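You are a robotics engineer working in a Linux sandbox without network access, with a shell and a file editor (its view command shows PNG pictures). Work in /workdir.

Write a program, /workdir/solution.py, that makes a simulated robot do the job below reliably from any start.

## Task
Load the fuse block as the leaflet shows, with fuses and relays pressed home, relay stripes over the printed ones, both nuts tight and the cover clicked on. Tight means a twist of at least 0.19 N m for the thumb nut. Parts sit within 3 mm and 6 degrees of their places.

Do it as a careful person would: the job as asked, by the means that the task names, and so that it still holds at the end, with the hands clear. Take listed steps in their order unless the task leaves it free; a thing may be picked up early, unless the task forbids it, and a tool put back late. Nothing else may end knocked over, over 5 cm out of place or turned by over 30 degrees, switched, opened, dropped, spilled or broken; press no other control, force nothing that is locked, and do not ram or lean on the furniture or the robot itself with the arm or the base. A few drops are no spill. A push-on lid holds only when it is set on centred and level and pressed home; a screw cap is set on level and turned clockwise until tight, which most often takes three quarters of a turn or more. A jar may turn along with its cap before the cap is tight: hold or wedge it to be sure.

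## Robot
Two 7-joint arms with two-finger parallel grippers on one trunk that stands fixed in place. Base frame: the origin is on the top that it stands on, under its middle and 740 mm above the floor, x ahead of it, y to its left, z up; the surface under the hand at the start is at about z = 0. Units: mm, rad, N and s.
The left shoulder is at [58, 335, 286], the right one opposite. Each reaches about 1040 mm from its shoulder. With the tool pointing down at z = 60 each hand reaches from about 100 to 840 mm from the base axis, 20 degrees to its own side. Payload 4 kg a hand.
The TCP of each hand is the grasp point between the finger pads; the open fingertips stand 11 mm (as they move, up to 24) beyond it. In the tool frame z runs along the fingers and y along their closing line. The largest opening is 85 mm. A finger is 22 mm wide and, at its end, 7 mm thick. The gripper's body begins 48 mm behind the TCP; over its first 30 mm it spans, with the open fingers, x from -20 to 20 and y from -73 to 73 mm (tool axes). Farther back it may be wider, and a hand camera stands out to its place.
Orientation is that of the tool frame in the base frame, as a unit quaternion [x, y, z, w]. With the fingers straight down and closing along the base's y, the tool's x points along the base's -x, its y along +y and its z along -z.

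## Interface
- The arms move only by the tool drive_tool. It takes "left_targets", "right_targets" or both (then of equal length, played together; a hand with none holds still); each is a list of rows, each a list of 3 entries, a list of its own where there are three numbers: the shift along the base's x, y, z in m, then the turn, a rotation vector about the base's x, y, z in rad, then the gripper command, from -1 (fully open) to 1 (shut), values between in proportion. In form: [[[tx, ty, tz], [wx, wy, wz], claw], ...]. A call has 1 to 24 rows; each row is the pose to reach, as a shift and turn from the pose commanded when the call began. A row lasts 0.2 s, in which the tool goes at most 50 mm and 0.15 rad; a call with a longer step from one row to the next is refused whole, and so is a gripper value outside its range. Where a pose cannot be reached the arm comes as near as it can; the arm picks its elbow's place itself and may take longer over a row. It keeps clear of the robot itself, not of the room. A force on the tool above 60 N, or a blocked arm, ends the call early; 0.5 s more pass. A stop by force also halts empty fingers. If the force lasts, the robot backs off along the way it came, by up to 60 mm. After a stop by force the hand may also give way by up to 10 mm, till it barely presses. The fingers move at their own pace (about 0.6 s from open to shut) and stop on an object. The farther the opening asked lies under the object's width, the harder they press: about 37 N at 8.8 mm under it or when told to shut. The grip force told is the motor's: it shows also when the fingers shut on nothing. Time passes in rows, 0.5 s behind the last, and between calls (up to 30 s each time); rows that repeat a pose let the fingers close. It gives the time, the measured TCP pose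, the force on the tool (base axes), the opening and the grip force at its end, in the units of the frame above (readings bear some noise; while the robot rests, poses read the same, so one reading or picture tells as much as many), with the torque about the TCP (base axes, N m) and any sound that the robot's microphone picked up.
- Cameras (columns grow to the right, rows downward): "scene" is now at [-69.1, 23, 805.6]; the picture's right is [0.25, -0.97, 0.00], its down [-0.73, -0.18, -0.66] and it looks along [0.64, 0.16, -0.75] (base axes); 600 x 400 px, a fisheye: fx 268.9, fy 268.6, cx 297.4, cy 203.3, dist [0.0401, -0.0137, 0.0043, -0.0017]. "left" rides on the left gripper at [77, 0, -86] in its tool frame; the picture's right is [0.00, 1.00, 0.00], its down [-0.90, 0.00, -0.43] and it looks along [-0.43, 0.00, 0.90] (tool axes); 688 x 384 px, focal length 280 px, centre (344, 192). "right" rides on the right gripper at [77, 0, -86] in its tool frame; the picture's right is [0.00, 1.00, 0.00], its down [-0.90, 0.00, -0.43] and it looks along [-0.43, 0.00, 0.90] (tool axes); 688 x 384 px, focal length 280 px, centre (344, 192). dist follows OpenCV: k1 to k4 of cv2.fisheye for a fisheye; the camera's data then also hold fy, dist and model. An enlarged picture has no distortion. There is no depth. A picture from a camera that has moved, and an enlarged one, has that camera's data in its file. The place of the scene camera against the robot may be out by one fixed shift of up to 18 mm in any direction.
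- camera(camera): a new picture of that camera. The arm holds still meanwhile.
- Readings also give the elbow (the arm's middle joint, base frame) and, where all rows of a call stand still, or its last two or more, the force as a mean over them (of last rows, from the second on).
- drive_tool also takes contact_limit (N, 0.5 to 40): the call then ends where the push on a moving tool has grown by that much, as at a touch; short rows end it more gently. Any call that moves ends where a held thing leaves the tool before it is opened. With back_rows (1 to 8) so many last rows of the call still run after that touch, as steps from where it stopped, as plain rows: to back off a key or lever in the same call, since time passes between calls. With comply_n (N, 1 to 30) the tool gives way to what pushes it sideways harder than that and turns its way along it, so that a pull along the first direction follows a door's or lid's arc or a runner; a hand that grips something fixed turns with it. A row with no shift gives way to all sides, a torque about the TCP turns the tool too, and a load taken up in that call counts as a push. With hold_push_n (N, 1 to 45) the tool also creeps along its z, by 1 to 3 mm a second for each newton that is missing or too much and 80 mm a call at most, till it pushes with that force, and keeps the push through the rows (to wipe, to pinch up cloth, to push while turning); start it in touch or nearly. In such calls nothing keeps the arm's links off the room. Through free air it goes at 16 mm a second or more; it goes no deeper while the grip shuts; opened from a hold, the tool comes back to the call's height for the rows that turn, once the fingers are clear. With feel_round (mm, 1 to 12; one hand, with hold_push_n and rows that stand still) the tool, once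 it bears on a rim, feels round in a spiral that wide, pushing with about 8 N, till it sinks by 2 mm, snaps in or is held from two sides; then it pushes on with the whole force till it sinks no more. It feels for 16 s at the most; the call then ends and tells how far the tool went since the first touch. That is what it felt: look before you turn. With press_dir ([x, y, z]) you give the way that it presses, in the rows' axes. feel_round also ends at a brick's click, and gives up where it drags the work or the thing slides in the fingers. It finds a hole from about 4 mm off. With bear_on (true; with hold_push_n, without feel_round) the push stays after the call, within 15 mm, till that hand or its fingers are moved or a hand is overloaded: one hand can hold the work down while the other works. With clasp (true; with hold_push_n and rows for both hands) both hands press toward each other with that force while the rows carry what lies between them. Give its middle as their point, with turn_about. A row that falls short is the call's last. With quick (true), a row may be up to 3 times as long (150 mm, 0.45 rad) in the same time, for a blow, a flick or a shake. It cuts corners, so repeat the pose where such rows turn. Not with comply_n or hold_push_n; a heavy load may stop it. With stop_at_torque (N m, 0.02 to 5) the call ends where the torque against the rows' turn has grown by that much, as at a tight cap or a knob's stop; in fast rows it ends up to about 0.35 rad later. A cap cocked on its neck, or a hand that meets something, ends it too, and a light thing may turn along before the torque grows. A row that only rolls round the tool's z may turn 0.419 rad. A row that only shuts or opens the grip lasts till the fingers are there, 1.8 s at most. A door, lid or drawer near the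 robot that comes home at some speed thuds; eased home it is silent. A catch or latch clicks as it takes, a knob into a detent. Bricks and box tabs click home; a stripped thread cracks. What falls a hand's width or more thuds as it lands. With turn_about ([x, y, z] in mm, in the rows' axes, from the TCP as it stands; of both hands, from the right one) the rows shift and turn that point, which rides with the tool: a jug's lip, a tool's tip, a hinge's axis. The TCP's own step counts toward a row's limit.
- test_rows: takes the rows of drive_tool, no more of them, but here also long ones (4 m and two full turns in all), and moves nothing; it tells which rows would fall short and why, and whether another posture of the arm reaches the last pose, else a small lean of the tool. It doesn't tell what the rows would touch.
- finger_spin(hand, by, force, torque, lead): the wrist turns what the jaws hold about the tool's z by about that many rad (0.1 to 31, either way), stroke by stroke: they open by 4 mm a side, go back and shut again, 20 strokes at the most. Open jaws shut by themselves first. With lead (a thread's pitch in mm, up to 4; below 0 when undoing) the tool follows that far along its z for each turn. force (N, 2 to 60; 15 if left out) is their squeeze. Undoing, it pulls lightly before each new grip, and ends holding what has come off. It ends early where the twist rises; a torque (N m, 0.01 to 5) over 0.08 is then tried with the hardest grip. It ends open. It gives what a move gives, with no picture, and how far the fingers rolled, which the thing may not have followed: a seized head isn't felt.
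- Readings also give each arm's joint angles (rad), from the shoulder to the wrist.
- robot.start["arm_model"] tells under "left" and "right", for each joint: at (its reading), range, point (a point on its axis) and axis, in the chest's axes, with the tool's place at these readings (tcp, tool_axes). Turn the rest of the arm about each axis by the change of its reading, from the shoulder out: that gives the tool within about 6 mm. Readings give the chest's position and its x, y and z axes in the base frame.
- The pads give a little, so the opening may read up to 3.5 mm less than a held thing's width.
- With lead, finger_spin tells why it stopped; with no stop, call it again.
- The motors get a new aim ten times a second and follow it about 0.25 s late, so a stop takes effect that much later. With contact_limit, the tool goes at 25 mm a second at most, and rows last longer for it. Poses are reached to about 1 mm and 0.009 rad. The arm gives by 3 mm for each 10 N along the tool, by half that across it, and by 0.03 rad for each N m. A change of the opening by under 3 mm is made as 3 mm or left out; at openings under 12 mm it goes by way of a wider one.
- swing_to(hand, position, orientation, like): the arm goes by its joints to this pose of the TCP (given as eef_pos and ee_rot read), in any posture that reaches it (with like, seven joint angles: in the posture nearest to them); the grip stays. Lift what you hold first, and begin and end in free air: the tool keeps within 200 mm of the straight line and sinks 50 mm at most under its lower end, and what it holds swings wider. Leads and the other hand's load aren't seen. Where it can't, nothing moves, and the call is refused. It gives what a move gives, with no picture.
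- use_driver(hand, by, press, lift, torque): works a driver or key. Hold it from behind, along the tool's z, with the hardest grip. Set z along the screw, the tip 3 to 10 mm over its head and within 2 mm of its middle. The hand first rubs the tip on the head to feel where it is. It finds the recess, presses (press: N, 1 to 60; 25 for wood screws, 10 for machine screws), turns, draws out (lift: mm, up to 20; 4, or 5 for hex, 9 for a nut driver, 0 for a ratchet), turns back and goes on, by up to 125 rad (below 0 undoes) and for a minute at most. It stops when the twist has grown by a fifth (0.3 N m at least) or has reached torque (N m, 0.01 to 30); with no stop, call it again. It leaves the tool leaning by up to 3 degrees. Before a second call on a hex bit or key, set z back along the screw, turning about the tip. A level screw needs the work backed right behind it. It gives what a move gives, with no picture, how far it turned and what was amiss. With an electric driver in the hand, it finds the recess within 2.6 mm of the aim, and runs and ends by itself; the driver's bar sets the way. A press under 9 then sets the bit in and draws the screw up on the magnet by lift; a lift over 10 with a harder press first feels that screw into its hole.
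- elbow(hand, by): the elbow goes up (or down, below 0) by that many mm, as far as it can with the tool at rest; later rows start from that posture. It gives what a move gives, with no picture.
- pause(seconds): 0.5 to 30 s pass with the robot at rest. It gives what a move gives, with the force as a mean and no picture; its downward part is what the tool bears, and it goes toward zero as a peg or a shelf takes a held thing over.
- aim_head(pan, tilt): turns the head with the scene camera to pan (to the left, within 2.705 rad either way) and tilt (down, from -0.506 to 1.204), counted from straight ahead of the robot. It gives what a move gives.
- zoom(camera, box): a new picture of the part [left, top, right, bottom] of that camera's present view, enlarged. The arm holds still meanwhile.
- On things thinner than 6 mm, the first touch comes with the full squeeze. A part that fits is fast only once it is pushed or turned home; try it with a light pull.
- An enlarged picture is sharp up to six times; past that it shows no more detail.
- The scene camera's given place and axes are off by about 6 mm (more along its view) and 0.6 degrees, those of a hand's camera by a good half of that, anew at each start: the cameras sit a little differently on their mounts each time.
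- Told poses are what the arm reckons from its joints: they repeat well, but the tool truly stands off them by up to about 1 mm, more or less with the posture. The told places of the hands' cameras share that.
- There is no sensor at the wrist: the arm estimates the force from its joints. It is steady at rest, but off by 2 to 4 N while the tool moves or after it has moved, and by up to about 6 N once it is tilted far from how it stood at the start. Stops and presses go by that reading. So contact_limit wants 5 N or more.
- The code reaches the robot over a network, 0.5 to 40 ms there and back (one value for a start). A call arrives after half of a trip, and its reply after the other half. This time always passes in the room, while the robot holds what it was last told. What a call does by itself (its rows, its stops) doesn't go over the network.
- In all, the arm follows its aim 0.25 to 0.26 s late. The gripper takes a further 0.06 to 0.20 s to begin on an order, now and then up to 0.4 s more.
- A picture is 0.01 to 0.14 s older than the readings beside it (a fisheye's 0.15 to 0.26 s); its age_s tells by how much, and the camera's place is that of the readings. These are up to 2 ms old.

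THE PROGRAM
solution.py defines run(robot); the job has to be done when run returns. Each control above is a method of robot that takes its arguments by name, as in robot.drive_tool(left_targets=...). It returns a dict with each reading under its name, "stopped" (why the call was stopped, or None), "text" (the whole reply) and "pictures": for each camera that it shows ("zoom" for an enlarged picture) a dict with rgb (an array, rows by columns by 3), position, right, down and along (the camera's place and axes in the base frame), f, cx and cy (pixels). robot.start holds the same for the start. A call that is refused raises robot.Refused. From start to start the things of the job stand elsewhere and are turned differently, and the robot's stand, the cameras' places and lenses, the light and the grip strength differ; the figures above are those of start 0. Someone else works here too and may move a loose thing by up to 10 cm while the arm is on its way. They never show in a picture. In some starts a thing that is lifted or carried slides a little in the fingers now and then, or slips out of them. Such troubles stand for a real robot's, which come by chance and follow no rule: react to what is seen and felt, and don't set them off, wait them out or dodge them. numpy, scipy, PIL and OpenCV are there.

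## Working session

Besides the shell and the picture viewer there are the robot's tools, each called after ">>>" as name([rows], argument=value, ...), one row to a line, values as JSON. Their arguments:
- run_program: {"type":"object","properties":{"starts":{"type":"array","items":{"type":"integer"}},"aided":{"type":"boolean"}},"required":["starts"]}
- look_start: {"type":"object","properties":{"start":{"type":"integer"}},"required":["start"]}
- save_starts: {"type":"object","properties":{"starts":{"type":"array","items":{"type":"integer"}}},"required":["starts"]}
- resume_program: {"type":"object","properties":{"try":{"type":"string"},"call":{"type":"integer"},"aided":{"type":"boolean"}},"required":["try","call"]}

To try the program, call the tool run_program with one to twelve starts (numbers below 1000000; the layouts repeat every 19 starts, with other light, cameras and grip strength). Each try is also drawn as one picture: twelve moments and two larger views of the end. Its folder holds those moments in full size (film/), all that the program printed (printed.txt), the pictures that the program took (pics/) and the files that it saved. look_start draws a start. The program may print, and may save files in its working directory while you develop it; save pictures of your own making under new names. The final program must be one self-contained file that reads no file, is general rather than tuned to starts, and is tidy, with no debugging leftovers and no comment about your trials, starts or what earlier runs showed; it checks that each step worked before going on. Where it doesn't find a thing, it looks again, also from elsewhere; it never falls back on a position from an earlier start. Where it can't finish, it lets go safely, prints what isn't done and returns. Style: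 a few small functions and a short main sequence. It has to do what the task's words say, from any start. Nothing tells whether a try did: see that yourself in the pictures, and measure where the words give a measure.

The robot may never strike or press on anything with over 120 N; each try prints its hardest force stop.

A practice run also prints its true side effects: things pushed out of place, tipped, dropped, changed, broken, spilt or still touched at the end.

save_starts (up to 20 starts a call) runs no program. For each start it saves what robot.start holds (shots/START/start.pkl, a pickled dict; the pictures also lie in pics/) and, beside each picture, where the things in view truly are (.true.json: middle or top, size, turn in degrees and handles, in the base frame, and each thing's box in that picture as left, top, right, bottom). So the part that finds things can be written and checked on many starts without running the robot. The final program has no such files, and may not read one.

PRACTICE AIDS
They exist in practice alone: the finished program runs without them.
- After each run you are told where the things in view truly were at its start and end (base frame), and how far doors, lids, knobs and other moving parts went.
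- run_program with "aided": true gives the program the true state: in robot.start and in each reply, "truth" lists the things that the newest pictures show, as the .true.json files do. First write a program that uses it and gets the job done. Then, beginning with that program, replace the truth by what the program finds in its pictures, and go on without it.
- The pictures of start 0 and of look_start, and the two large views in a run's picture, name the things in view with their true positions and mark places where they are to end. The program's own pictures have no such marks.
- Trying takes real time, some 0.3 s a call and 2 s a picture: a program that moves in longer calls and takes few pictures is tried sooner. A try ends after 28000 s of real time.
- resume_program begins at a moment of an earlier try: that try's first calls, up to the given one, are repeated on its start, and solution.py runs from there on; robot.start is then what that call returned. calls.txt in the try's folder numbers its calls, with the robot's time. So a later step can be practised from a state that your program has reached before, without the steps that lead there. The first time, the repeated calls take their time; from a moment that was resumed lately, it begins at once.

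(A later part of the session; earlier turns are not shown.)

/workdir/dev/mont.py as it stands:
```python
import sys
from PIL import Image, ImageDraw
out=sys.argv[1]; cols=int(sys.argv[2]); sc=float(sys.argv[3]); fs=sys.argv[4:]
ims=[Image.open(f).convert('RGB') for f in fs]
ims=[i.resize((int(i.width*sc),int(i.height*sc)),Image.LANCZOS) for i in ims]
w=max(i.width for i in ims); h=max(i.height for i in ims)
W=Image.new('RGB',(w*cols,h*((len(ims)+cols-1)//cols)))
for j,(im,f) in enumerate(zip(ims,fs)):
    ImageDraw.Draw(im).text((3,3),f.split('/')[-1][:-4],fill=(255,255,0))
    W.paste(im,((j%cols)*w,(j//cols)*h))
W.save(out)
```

```bash
cd /workdir; cat dev/off.py dev/log.py dev/res.py dev/mk.sh dev/m.sh dev/ed.py; cat dev/hooks.py; cat dev/y7.py; nproc; free -g
```

```text
import sys,pickle,re; sys.path.insert(0,'/workdir/dev')
from common import *
import builtins
exec(source(dev=True))
def note(*a): print(*[round(x,2) if isinstance(x,float) else x for x in a])
def note_survey(*a): pass
def note_call(*a): pass
def note_plan(*a): pass
def note_block(*a): pass
def note_fit(tag,kind,pose,view,q,*more,screens=()): print(tag,'q',round(q,2),place(pose,kind.middle).round(1),upward(pose),*more)
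def rundir(r): return sorted(glob.glob('/workdir/runs/%s*'%r))[0]
def callpics(r):
    """call number -> picture path"""
    d=rundir(r); calls=[l.split() for l in open(d+'/calls.txt')]; nums=[int(c[0]) for c in calls if c[-1] in('zoom','camera')]
    fs=sorted([f for f in glob.glob(d+'/pics/*.png') if not os.path.basename(f).startswith('000')],key=lambda f:int(os.path.basename(f).split('_')[0]))
    assert len(fs)==len(nums),(len(fs),len(nums)); return dict(zip(nums,fs))
class Fake:
    class Refused(Exception): pass
    def __init__(s,r):
        s.dir=rundir(r); s.layout=int(s.dir.split('start')[-1])%19
        s.start=pickle.load(open('/workdir/shots/%d/start.pkl'%s.layout,'rb')); s.pics=callpics(r); s.queue=[]
        s.start['pictures']={n:pic(s.dir+'/pics/000_%s.png'%n) for n in('scene','left','right')}
    def aim_head(s,**k): pass
    def camera(s,**k): return {'pictures':{'scene':pic(s.pics[2])}}
    def zoom(s,**k):
        p=pic(s.pics[s.queue.pop(0)]); p['position']=np.array(p['position']); return {'pictures':{'zoom':p}}
def put(arm,joints,opening=85.):
    p=arm.kinematics.forward(joints)[0]; n=arm.name
    arm.readings.update({n+'_eef_pos':p[:3,3],n+'_ee_rot':Rotation.from_matrix(p[:3,:3]).as_quat(),n+'_joint angles':joints,n+'_opening':opening}); arm.aim=p
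ALL=[s for st in STAGES for s in st]
def bench_at(r,call,seated=0):
    f=Fake(r); b=Bench(f); b.park=lambda:None
    for a in b.arms: put(a,a.parked)
    L=open(f.dir+'/log.txt').read()
    m=re.search(r'calibrated .*\] \[([^\]]*)\]\n',L); b.offset=np.array(m.group(1).split(),float)
    m=re.search(r'\[%d\|\d+\] survey d\d+ \[([^\]]*)\]'%call,L); v=np.array(m.group(1).split(),float); b.block=shift(*v[:3])@spin(v[5])
    b.seated=ALL[:seated] if isinstance(seated,int) else [ALL[i] for i in seated]
    b.find_furniture_later=b.seated
    k=max(k for k in f.pics if k<=call and k-1 in f.pics); f.queue=[k-1,k]; b.survey()
    b.placed={s:None for s in b.seated}; f.queue=[k-1,k]; b.survey()
    f.later=sorted(j for j in f.pics if j>k)
    return f,b
def sighting_at(f,b,kind,n,point):
    """examine with the n-th picture after the survey"""
    p=pic(f.pics[f.later[n]]); arm=b.arms[0]
    best=min(b.arms,key=lambda a:abs(length(np.array(point)-a.kinematics.foot)-380))
    v=View(p,best.gains); tool=v.told@inverse(CAMERA); j=best.kinematics.solve(tool)
    if j is not None: put(best,j)
    g=globals(); old=g['look_at']; g['look_at']=lambda *a:(best,v)
    try: return examine(b,kind,np.array(point,float))
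    finally: g['look_at']=old
#!/usr/bin/env python3
# log.py run from_call to_call [all]
import sys,glob,re
r=sorted(glob.glob('/workdir/runs/%s*'%sys.argv[1]))[0]; a,b=int(sys.argv[2]),int(sys.argv[3]); prev=None
L=open(r+'/log.txt').read().splitlines()
for i,l in enumerate(L):
    m=re.match(r'\[(\d+)\|',l)
    if not m or not a<=int(m.group(1))<=b: continue
    if len(sys.argv)<5:
        if ' sink ' in l and i+1<len(L) and (' sink ' in L[i+1] or 'heard' in L[i+1]): continue
        if any(k in l for k in ('survey','spots','calibration v')): continue
    print(re.sub(r'\|\d+\]',']',re.sub(r' +',' ',l))[:150])
# python3 dev/res.py layout extra.py : solution for resume_program, with the start's arm model embedded
import sys,pickle,subprocess,numpy as np
s=pickle.load(open('/workdir/shots/%s/start.pkl'%sys.argv[1],'rb'))
def plain(x): return {k:plain(v) for k,v in x.items()} if isinstance(x,dict) else np.asarray(x).tolist()
d={k:plain(s[k]) for k in('arm_model','chest position','chest axes')}
open('/workdir/dev/_emb.py','w').write('''
_EMB=%r
def _resume(robot):
    robot.start.update(_EMB); g=np.full((20,20,3),(103,125,104),np.uint8); robot.start['pictures']={n:{'rgb':g} for n in('left','right','scene')}
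    return _Count(robot)
'''%d)
subprocess.run(['/workdir/dev/mk.sh','_emb.py,'+sys.argv[2]])
#!/bin/bash
# mk.sh final | mk.sh - | mk.sh extra1.py,extra2.py
cd /workdir; python3 - "$@" <<'P'
import sys; sys.path.insert(0,'dev')
from common import source
a=sys.argv[1]
if a=='final': s=source()
else: s=source(dev=True)+open('dev/hooks.py').read()+''.join(open('dev/'+f).read() for f in a.split(',') if f!='-')
open('solution.py','w').write(s.rstrip()+'\n'); compile(s,'solution.py','exec'); print(len(s.splitlines()),'lines')
P
#!/bin/bash
# m.sh run cols scale n1 n2 ...
cd /workdir; r=$(ls -d runs/$1* | head -1); c=$2; s=$3; shift 3; fs=""; for n in "$@"; do fs="$fs $(ls $r/d$(printf %03d $((10#$n)))_*)"; done; python3 dev/mont.py pics/m.png $c $s $fs
def sub(f,a,b):
    import glob
    f=glob.glob('/workdir/src/%s*'%f)[0] if '/' not in f else '/workdir/'+f
    s=open(f).read(); assert s.count(a)==1,(f,a,s.count(a)); open(f,'w').write(s.replace(a,b))
def between(f,a,b,new):
    import glob
    f=glob.glob('/workdir/src/%s*'%f)[0] if '/' not in f else '/workdir/'+f
    s=open(f).read(); assert s.count(a)==1,(f,a,s.count(a)); i=s.index(a); j=s.index(b,i+1) if b else len(s); open(f,'w').write(s[:i]+new+s[j:])

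# ---- development hooks
import time as _time
np.set_printoptions(precision=2, suppress=True, linewidth=250)
_S={'n':0,'calls':0,'truth':None,'t':0,'k':0}
_LOG=open('log.txt','w')
def note(*a):
    print('[%d|%.0f]'%(_S['calls'],_S['t']),*[round(x,2) if isinstance(x,float) else x for x in a],file=_LOG,flush=True)
_print=print
def print(*a,**k):
    _print(*a,**k)
    if 'file' not in k: note('PRINT',*a)
def note_call(arm,control,reply):
    _S['t']=reply.get('time_s',_S['t'])
    if 'truth' in reply: _S['truth']=reply['truth']
    extra=[l for l in reply['text'].splitlines() if not l.split(':')[0].startswith(('left_','right_','chest','head','time_s','truth','left joints','right joints','stops so far'))]
    if control!='zoom' and (reply['stopped'] or any(extra)): note('  call',arm.name,control,' | '.join(extra).replace('the force on the tool changed by as much as was asked; the commanded pose now lies on the row\'s line, as far along as the tool got','CONTACT')[:260])
def _save(tag,im):
    _S['n']+=1; name='d%03d_%s.jpg'%(_S['n'],tag.replace(' ','')); cv2.imwrite(name,np.clip(im,0,255).astype(np.uint8)[:,:,::-1]); return name[:4]
def _overlay(view,solids,pose,screens=()):
    im=np.clip(view.rgb,0,255).astype(np.uint8)
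    try: p,n,o=edge_points(solids,pose,view,screens,1.5)
    except ValueError: return im
    for a in view.project(p): cv2.circle(im,tuple((a*16).astype(int).tolist()),14,(255,0,255),-1,cv2.LINE_AA,4)
    return im
def _short(x):
    return np.append(x[:3,3],np.degrees(rotation_between(np.eye(4),x))).round(1) if getattr(x,'shape',0)==(4,4) else x
def note_fit(tag,kind,pose,view,q,*more,screens=()):
    note(tag,_save(tag,_overlay(view,kind.solids,pose,screens)),'q',float(q),'at',place(pose,kind.middle).round(1),'up',upward(pose),*[_short(m) for m in more])
def note_block(bench,pose,view,q,screens):
    note('block',_save('block',_overlay(view,BLOCK,pose,screens)),'q',float(q),_short(inverse(bench.block)@pose))
def note_survey(bench,views):
    t=bench.top; im=t.rgb*(.35+.65*t.seen[...,None]); note('survey',_save('survey',np.rot90(im)[:,::-1]),_short(bench.block),'cpu',_time.process_time())
def note_plan(step,plan):
    note('PLAN',step.name,plan.arm.name,'w',plan.grip.width,'m',plan.margin,'z',(plan.pose@plan.grip.tool)[:3,2],'landing',None if plan.landing is None else (plan.landing[:3,3].round(),upward(plan.landing)))
class _Count:
    def __init__(s,r): s._r=r
    def __getattr__(s,k):
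        f=getattr(s._r,k)
        if k in('start','Refused'): return f
        def g(**a):
            _S['calls']+=1; return f(**a)
        return g
_run=run
def run(robot): _run(_Count(robot))
def run(robot):
    R=_resume(robot); b=Bench(R); arm=min(b.arms,key=lambda a:a.opening); arm.width=18
    global note
    note=lambda *a:_print(*a)
    press(arm,24,(0,1.5,-1.5,-3,0,3,0)); print('end',arm.reading('ft_force'))
2
               total        used        free      shared  buff/cache   available
Mem:               3           0           3           0           0           3
Swap:              0           0           0
```

```bash
cd /workdir; cat dev/touch.py; python3 dev/touch.py 033 puller link cover | head -80; python3 dev/log.py 033_start27 300 380
```

```text
import sys,re,glob,collections
out=collections.defaultdict(list)
for r in sorted(glob.glob('/workdir/runs/%s*'%sys.argv[1])):
  L=open(r+'/log.txt').read().splitlines(); name=None
  for i,l in enumerate(L):
    if 'PLAN' in l:
        n=l.split('PLAN ')[1]; name=[k for k in('puller','link','fuse','relay','nut','cover') if k in n][0]; t=[]
    if '] touch ' in l: t.append('%.0f>%.0f'%(float(l.split()[2]),float(re.findall(r'\[([^\]]*)\]',l)[1].split()[2])))
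    if '] felt' in l: t.append('felt%.0f'%float(re.findall(r'\[([^\]]*)\]',l)[1].split()[2]))
    if 'does not go in' in l: out[name].append('%s#FAIL:%s'%(r[-2:],','.join(t)))
    if '] pressed' in l:
        s=[m for m in L[i:i+6] if '] seated' in m]
        out[name].append('%s#%s:%s=%s'%(r[-2:],l.split()[2],','.join(t),re.findall(r'\[([^\]]*)\]',s[0])[-1].split()[2] if s else '?'))
for k in sys.argv[2:]: print(k,*out[k])
puller 21#0:-0>-0=-1.3 24#0:-1>-1=-1. 27#0:-1>-1=-1.4 30#0:-1>-1=-1.7 31#0:0>0=-2.4 32#0:-3>-3=-1.8 33#0:12>12,13>13,felt11,2>2=-2. 35#0:12>12,14>13,felt13,16>15,13>13,felt-1,13>13,13>13,felt13,14>13,-0>-0=0.4 36#0:12>8=-2.1 37#FAIL:15>14,14>14,felt13,13>13,13>13,felt0,13>13,13>13,felt13,14>14,13>13,felt13 37#0:-0>-0=-2.
link 21#0:-1>-1=-0.4 24#0:17>17,17>7=-6.2 27#0:16>15,17>17,felt-0=-5.6 28#0:-1>-1=-1.1 29#0:-1>-1=-0.3 30#0:-1>-1=-1.4 31#0:-2>-2=-1. 32#0:-1>-1=-1.2 33#0:-2>-2=-1.3 35#0:16>11=1.5 36#0:-1>-1=-1.4 37#0:-1>-1=-1.3
cover 21#1:1>1=0.5 24#0:14>5=-1.5 27#1:1>1=1. 28#1:1>1=-4.6 29#1:1>1=0.4 30#1:1>1=0.3 31#1:1>1=-0.4 32#1:2>2=0.7 33#1:2>2=0.4 35#1:2>2=1. 36#0:10>10,5>5,felt1,7>5,7>7,felt5,10>9,8>7,felt3=6.8 37#1:1>1=0.2
[301] pick d045 q 0.72 at [470.6 309.4 4.7] up [1. 0. 0.] 1 [ 1. -0. 0.]
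[315] in hand d046 q 0.78 at [528.9 362.2 137. ] up [0. 0. 1.] [-0.6 0.6 -0.2 0.4 1. -0.2]
[326] block d047 q 0.96 [-0. -0.7 0.5 0. -0. 0.2]
[326] in hand d048 q 0.64 at [246. 55.5 80.6] up [0. 0. 1.] [-2.9 -0.6 -0.3 -0.7 -1.4 -0.2]
[329] call right drive_tool stopped in row 10 (right hand): CONTACT
[330] touch 11.59 [0.56 0.62 9.79] [-1. 0. 4.3]
[331] block d049 q 0.98 [-0.1 0.5 -1.4 0.1 0.1 0.1]
[331] in hand d050 q 0.68 at [246.1 54.1 44.3] up [0. 0. 1.] [-1. 0.1 0. 0. -1.1 -0.2]
[334] call right drive_tool stopped in row 4 (right hand): CONTACT
[335] touch 10.8 [-0.73 0.23 9.8 ] [-1.2 -0.6 12.1]
[336] call right drive_tool the right tool went since the first touch: [0.1, 0.3, -2.6]
[336] felt [-0.63 0.43 7.3 ] [-2.2 2.3 8.2]
[338] block d051 q 0.71 [-34.2 -2.5 1.1 -0. -0. 1.6]
[338] in hand d052 q 0.79 at [245.4 46.7 76.5] up [0. 0. 1.] [ 3.1 0.2 -0.2 -0.2 -2.6 -0.8]
[341] call right drive_tool stopped in row 5 (right hand): CONTACT
[342] touch 31.7 [ 0.62 6.69 31.6 ] [-1.1 -1.5 11.3]
[343] block d053 q 0.83 [ 0.1 -0.1 0.1 0. -0. 0. ]
[343] in hand d054 q 0.56 at [245.6 83.4 58.2] up [0. 0. 1.] [ 12.1 0.1 -0.3 -0. -15.3 0.2]
[346] call right drive_tool stopped in row 4 (right hand): CONTACT
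[347] touch 24.36 [ 0.58 0.89 24.26] [-0.9 -4.1 8.9]
[348] call right drive_tool the right tool went since the first touch: [3.3, 8.2, -16.8] | stopped in row 2 (right hand): it sank and bears again, or 
[348] felt [3.78 8.89 7.56] [ 0.3 -1.6 2.7]
[350] block d055 q 0.85 [-0. -0.6 -0.3 -0.1 -0. -0. ]
[350] in hand d056 q 0.88 at [249.1 91.7 83.5] up [0. 0. 1.] [ 4.9 -0.5 2.1 0.2 -14.5 0.2]
[353] call right drive_tool stopped in row 9 (right hand): CONTACT
[354] touch 13.57 [ 0.02 1.92 13.37] [-0.4 -4.2 8. ]
[355] block d057 q 0.75 [ 0.3 0.3 0.1 -0. -0. 0.1]
[355] in hand d058 q 0.92 at [245.1 87.1 44.9] up [0. 0. 1.] [ 0.5 0.4 -0.3 0. -0.4 0.1]
[358] call right drive_tool stopped in row 3 (right hand): CONTACT
[359] touch 12.07 [-0.2 2.24 11.77] [-1.4 -3.7 10.2]
[360] call right drive_tool the right tool went since the first touch: [0.4, 4.7, -4.3] | stopped in row 2 (right hand): it sank and bears again, or i
[360] felt [0.2 6.84 7.47] [-0.6 -1.9 2.2]
[362] block d059 q 0.74 [ 0.3 -0.1 -0.1 -0.1 -0. -0. ]
[362] in hand d060 q 0.96 at [244.7 91.4 81.3] up [0. 0. 1.] [-0.2 -0.3 0.4 0. 0.2 -0.3]
[365] call right drive_tool stopped in row 10 (right hand): CONTACT
[366] touch 12.23 [-0.04 1.42 12.23] [ 0.4 -3.2 9.2]
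[367] block d061 q 0.75 [-0.2 0.1 -0.1 -0. -0. 0. ]
[367] in hand d062 q 0.94 at [244.9 86.7 45.3] up [0. 0. 1.] [-0.2 0.2 0.1 -0. -0.2 -0.1]
[370] call right drive_tool stopped in row 3 (right hand): CONTACT
[371] touch 12.42 [ 0.14 2.47 12.32] [ 0. -3.5 9. ]
[372] call right drive_tool the right tool went since the first touch: [0.0, 4.5, -4.4] | stopped in row 2 (right hand): it sank and bears again, or i
[372] felt [0.14 6.77 7.92] [ 0.4 -1.3 1.3]
[373] PRINT yellow fuse 5: the part does not go in
```

```bash
cd /workdir; dev/m.sh 033_start27 3 0.8 47 48 49 50 51 52 53 57 58
```

```text
(no output)
```

View /workdir/pics/m.png

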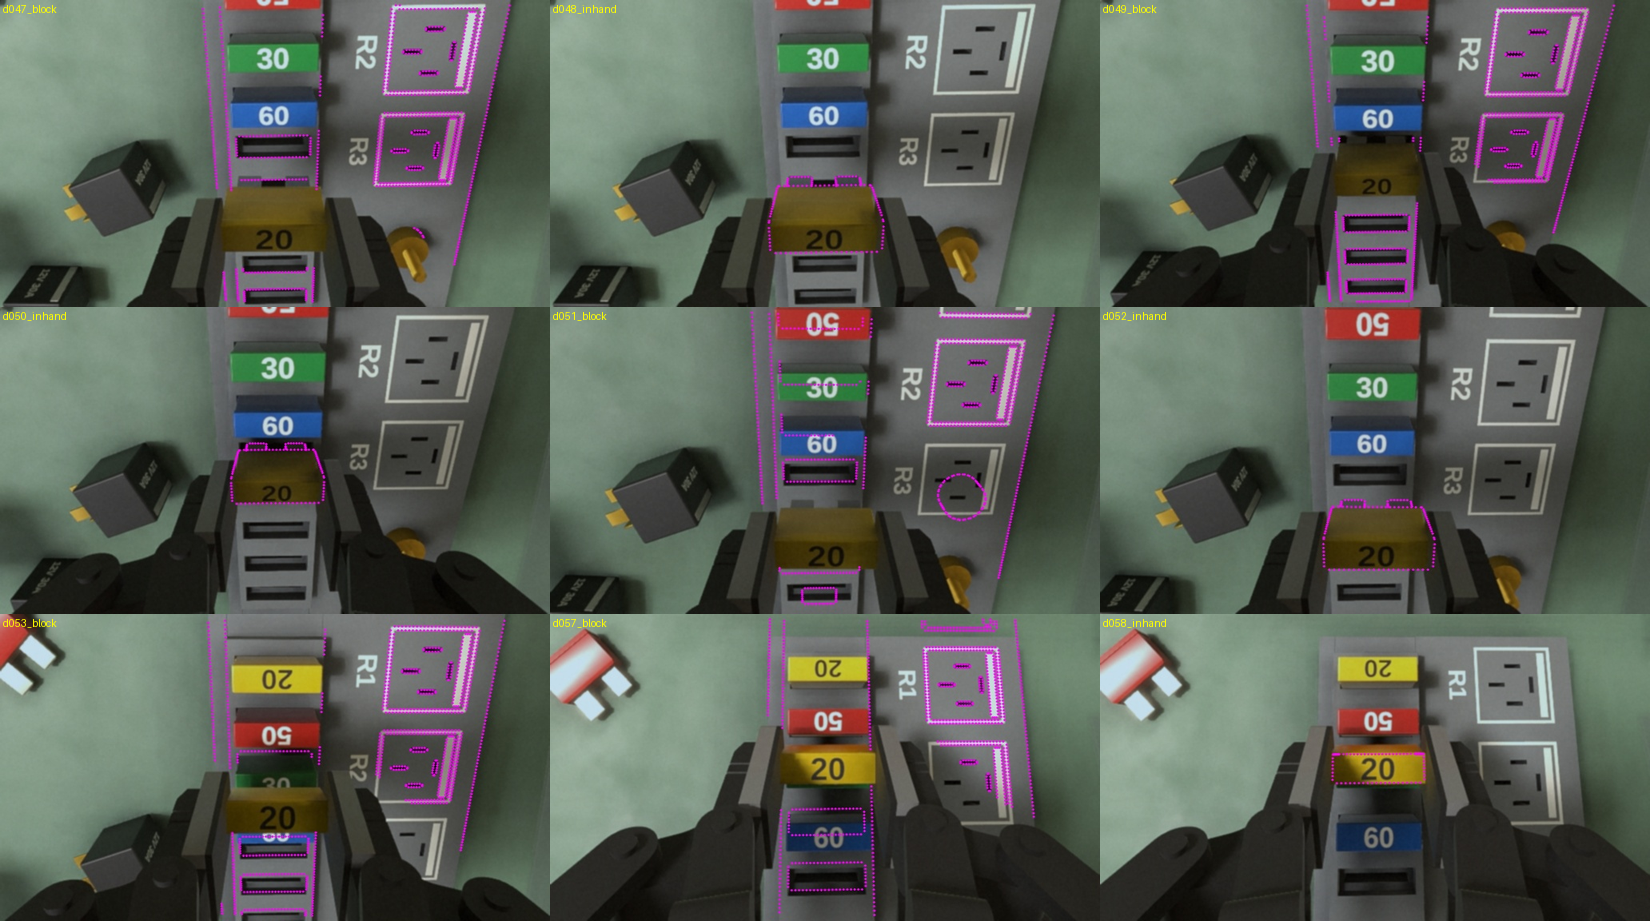

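```bash
cd /workdir; python3 dev/touch.py 033 fuse relay nut
```

```text
fuse 21#0:8>6=3.7 21#1:8>5=0.6 21#1:7>6=0.7 21#1:7>5=-0.3 21#1:7>4=-0.1 21#0:6>4=3.7 21#1:5>3=-1. 21#1:4>3=-0.9 21#1:8>6=-1. 24#0:9>5=3. 24#0:6>4=3.7 24#0:8>6=3.7 24#1:7>6=-0.3 24#0:3>3=3.8 24#1:7>6=-0.5 24#1:8>6=-0.4 24#1:7>5=-0.6 24#0:5>3=3.9 27#1:6>5=-1.1 27#1:9>5=-1. 27#1:14>10=0.4 27#0:4>4=3.1 27#FAIL:12>10,11>10,felt7,32>32,24>24,felt8,14>13,12>12,felt7,12>12,12>12,felt8 27#1:7>5=-1.1 27#1:8>6=-1.2 28#1:8>6=0.5 28#1:6>5=-0.1 28#1:4>3=-0.9 28#0:7>4=2.8 28#0:12>12,11>5=3.6 28#1:8>8,12>5=0. 28#0:6>5=3.8 28#1:7>7,7>7,felt1=0.8 28#1:8>7,7>6=0.8 29#1:17>17,4>4=-0.3 29#0:14>8=3.1 29#0:5>5=3.1 29#1:14>14,5>4=-0.7 29#0:7>5=3.5 29#1:6>5=-1.4 29#1:7>5=-0.2 29#1:4>3=-1.2 30#0:4>2=3.9 30#1:14>14,4>4=-1.6 30#1:9>6=-1.6 30#1:7>5=-1.6 30#0:3>3=3.7 30#0:3>2=3.3 30#0:5>2=4.4 30#0:8>5=3.8 30#1:5>4=-0.8 31#0:7>5=4.1 31#1:8>5=-0.9 31#0:8>6=3.4 31#1:6>3=-0.7 31#1:6>5=-0.8 31#0:8>4=4.2 31#1:8>6=1.2 31#1:9>5=-1. 32#1:16>16,4>4=-1.1 32#1:9>6=-0.3 32#1:5>4=0.3 32#1:5>5=-0.5 32#0:6>5=4.1 32#0:8>6=0.2 32#0:7>5=3.8 32#1:4>3=0.5 33#0:4>3=4.3 33#1:8>5=-1. 33#0:16>15,11>11,felt6=-2.7 33#0:6>3=5.3 33#1:5>3=-0.6 33#1:7>4=-1.1 33#1:15>15,4>3=-0.9 33#1:8>8,11>5=-1. 33#1:8>5=-1.9 35#0:4>4=3.6 35#1:7>4=-1.1 35#0:6>6=3.6 35#0:5>5=3.8 35#1:7>4=-1.1 35#1:13>9=-1.5 35#0:4>3=4.1 35#1:7>4=-1. 35#1:4>4=-1.7 36#1:7>4=-1.2 36#1:8>5=-1.1 36#0:6>5=3.8 36#0:8>7,9>9,felt7,20>20,9>5=4.3 36#1:8>7,10>10,felt8,34>34,28>28,felt11,28>28,9>9,felt5=0.6 36#1:5>5=-0.1 36#1:6>3=-0.6 36#1:3>3=-0.3 36#1:5>5=-1.1 37#1:15>15,4>4=-1. 37#1:8>6=-0.8 37#1:10>7=0.6 37#1:7>5=-1. 37#1:8>7,9>9,felt7,17>17,4>4=-0.9 37#1:7>5=-1.1 37#1:10>6=-0.5 37#1:7>5=-0.2 37#0:16>16,4>4=3.2
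relay 21#1:10>10,11>8=-0.1 21#1:9>9,4>4=-0.5 24#1:5>3=-1.9 24#1:8>8,10>5=-2. 24#1:8>8,10>4=-1.7 27#1:8>8,4>4=-0. 27#1:8>8,11>11,felt3=1.4 28#1:9>5=-1. 28#1:5>4=-2.2 28#1:7>7,11>5=-1.4 29#1:10>10,5>4=0. 29#1:8>8,4>4=-0.7 29#1:9>9,11>11,felt4=2.2 30#1:3>2=-2. 30#1:5>5=0.3 30#1:4>2=-2.3 31#1:7>4=-1.7 31#1:9>9,11>8=-1.1 32#1:6>5=-1.7 32#1:7>5=-1.6 32#1:10>10,4>4=-0.7 33#1:9>9,4>4=-0.6 33#1:8>2=-1.8 33#1:8>8,11>11,felt4=1. 35#1:9>9,10>5=-1.8 35#1:2>2=-2. 35#1:5>3=-2.2 36#1:6>4=0.3 36#1:2>1=-2.1 36#1:5>3=-2.3 37#1:10>10,11>5=-1.4 37#1:5>3=-2.2 37#1:10>10,4>4=-1.3
nut 21#0:-1>-1=0.1 21#0:-2>-2=-5. 24#0:0>0=-0.2 24#0:-0>-0=-11.1 27#0:-1>-1=0. 27#0:-1>-1=0.1 28#0:-1>-1=-0.1 29#0:-0>-0=-0. 29#0:-0>-0=-0.1 30#0:8>-1=0.2 30#0:-2>-2=-11.2 31#0:-1>-1=0.1 31#0:-3>-3=-7.1 32#0:-1>-1=-0. 32#0:11>11,-0>-0=-0.2 33#0:-3>-3=-0.1 33#0:0>0=-0.6 35#0:-0>-0=0.2 35#0:-0>-0=-0.1 36#0:-1>-1=0.1 36#0:7>7,8>4=-0.2 37#0:7>2=0.1 37#0:-1>-1=0.2
```

```bash
cd /workdir; for s in 33 35 37; do n=$(grep -n "PLAN fuse puller" runs/033_start$s/log.txt | head -1 | sed 's/.*\[\([0-9]*\)|.*/\1/'); grep "PLAN fuse puller" runs/033_start$s/log.txt | cut -c1-150; done; n=$(grep "PLAN fuse puller" runs/033_start37/log.txt | head -1 | sed 's/^\[\([0-9]*\)|.*/\1/'); python3 dev/log.py 033_start37 $n $((n+75)) | grep -v CONTACT
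```

```text
[1624|2877] PLAN fuse puller right w 18.0 m 6 z [ 0. -0. -1.] landing None
[1649|2921] PLAN fuse puller left w 18.0 m 6 z [-0.  0. -1.] landing None
[1818|3170] PLAN fuse puller left w 18.0 m 6 z [-0. -0. -1.] landing None
[1892|3331] PLAN fuse puller right w 18.0 m 6 z [-0.71  0.01 -0.71] landing (array([  84., -110.,    6.]), array([-1., -0., -0.]))
[1915|3368] PLAN fuse puller right w 18.0 m 6 z [-0.71  0.02 -0.71] landing (array([  84., -110.,    6.]), array([1., 0., 0.]))
[1949|3430] PLAN fuse puller left w 18.0 m 6 z [ 0. -0. -1.] landing None
[1818] examine d215 q 0.8 at [241.1 115.1 25.5] up [0. 0. 1.] 161.19 0.6968718 0
[1818] PLAN fuse puller left w 18.0 m 6 z [-0. -0. -1.] landing None
[1821] pick d216 q 0.68 at [241.5 115. 25.5] up [0. 0. 1.] 1 [0. 0. 1.]
[1828] block d217 q 0.7 [-1.3 -1.8 -0.2 -0.1 -0.1 0.4]
[1828] in hand d218 q 0.49 at [ 262.7 -149.2 83. ] up [0. 0. 1.] [-3.4 -0.7 -0.3 -0.1 0.4 0.1]
[1832] touch 14.6 [-0.32 -0.64 14.5 ] [-1.5 0.5 9.9]
[1833] block d219 q 0.8 [-8.4 0. 0.1 -0. -0.1 0.1]
[1833] in hand d220 q 0.75 at [ 261.4 -156.2 45.7] up [0. 0. 1.] [ 3.1 -0.2 0. -0. 2.9 0.1]
[1837] touch 13.61 [ 0.92 0.13 13.51] [ 0.5 1.2 10. ]
[1838] call left drive_tool the left tool went since the first touch: [4.8, 1.0, 0.0]
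[1838] felt [ 5.72 1.03 13.31] [-3.2 1.9 11.6]
[1840] block d221 q 0.68 [ 4. -0.2 0.2 -0. 0. -0. ]
[1840] in hand d222 q 0.59 at [ 267.6 -141.9 79.6] up [0. 0. 1.] [ 0.1 -0.7 -0.1 0. 0.8 0. ]
[1844] touch 13.25 [ 0.27 -0.25 13.05] [-1.6 2.3 10.6]
[1845] block d223 q 0.79 [-1.5 0.2 -0.2 -0.1 -0.1 0. ]
[1845] in hand d224 q 0.76 at [ 262.9 -146.1 45.8] up [0. 0. 1.] [-0.4 0.8 -0.1 0. -1. 0.1]
[1849] touch 13.1 [ 0.34 -0.79 13. ] [-1.1 0.3 9.4]
[1850] call left drive_tool the left tool went since the first touch: [-0.6, -4.6, -13.2] | stopped in row 2 (left hand): it sank and bears again, or 
[1850] felt [-0.36 -5.69 0. ] [-0.1 -1.5 0.5]
[1852] block d225 q 0.68 [ 0.4 -0.4 0.1 0. 0. -0.1]
[1852] in hand d226 q 0.65 at [ 261.9 -150.7 83.4] up [0. 0. 1.] [-0.1 -0.3 0.3 0.1 -1.8 -0.2]
[1856] touch 13.42 [ 0.26 -0.16 13.32] [-2.1 0.8 10.6]
[1857] block d227 q 0.77 [-1.2 0.1 -0. -0.1 -0.1 -0. ]
[1857] in hand d228 q 0.75 at [ 261.9 -145.3 46. ] up [0. 0. 1.] [ 0.7 0. 0. 0. -2.6 -0.1]
[1861] touch 12.82 [-0.11 -0.93 12.72] [-1.5 1.3 9.4]
[1862] call left drive_tool the left tool went since the first touch: [2.5, 1.0, 0.1]
[1862] felt [ 2.29 0.07 12.82] [-5.2 -0.6 9.4]
[1864] block d229 q 0.73 [ 0.7 -0.1 -0.3 -0. 0.1 0. ]
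[1864] in hand d230 q 0.67 at [ 265.7 -143.1 78.1] up [0. 0. 1.] [ 0.3 -0.3 -0.3 -0.5 1.1 0. ]
[1868] touch 14.01 [ 1.35 1.3 13.91] [-0.3 0.6 10.5]
[1869] block d231 q 0.76 [-1.4 0.2 0.1 -0. 0. -0. ]
[1869] in hand d232 q 0.73 at [ 263.3 -143.5 45.7] up [0. 0. 1.] [-1.1 0.3 0. -0.2 2.1 -0. ]
[1873] touch 13.12 [ 0.42 0.5 13.02] [-0.6 1.9 11.1]
[1874] call left drive_tool the left tool went since the first touch: [4.0, 0.4, 0.0]
[1874] felt [ 4.32 0.8 12.82] [-1.7 1.9 8.1]
[1875] PRINT fuse puller: the part does not go in
[1892] examine d234 q 0.68 at [ 169.2 -109.6 12.5] up [-0. -0. -1.] 168.54 0.8524889 0
[1892] PLAN fuse puller right w 18.0 m 6 z [-0.71 0.01 -0.71] landing (array([ 84., -110., 6.]), array([-1., -0., -0.]))
```

```bash
cd /workdir; dev/m.sh 033_start37 3 0.8 217 218 219 220 221 223 225 226 228
```

```text
(no output)
```

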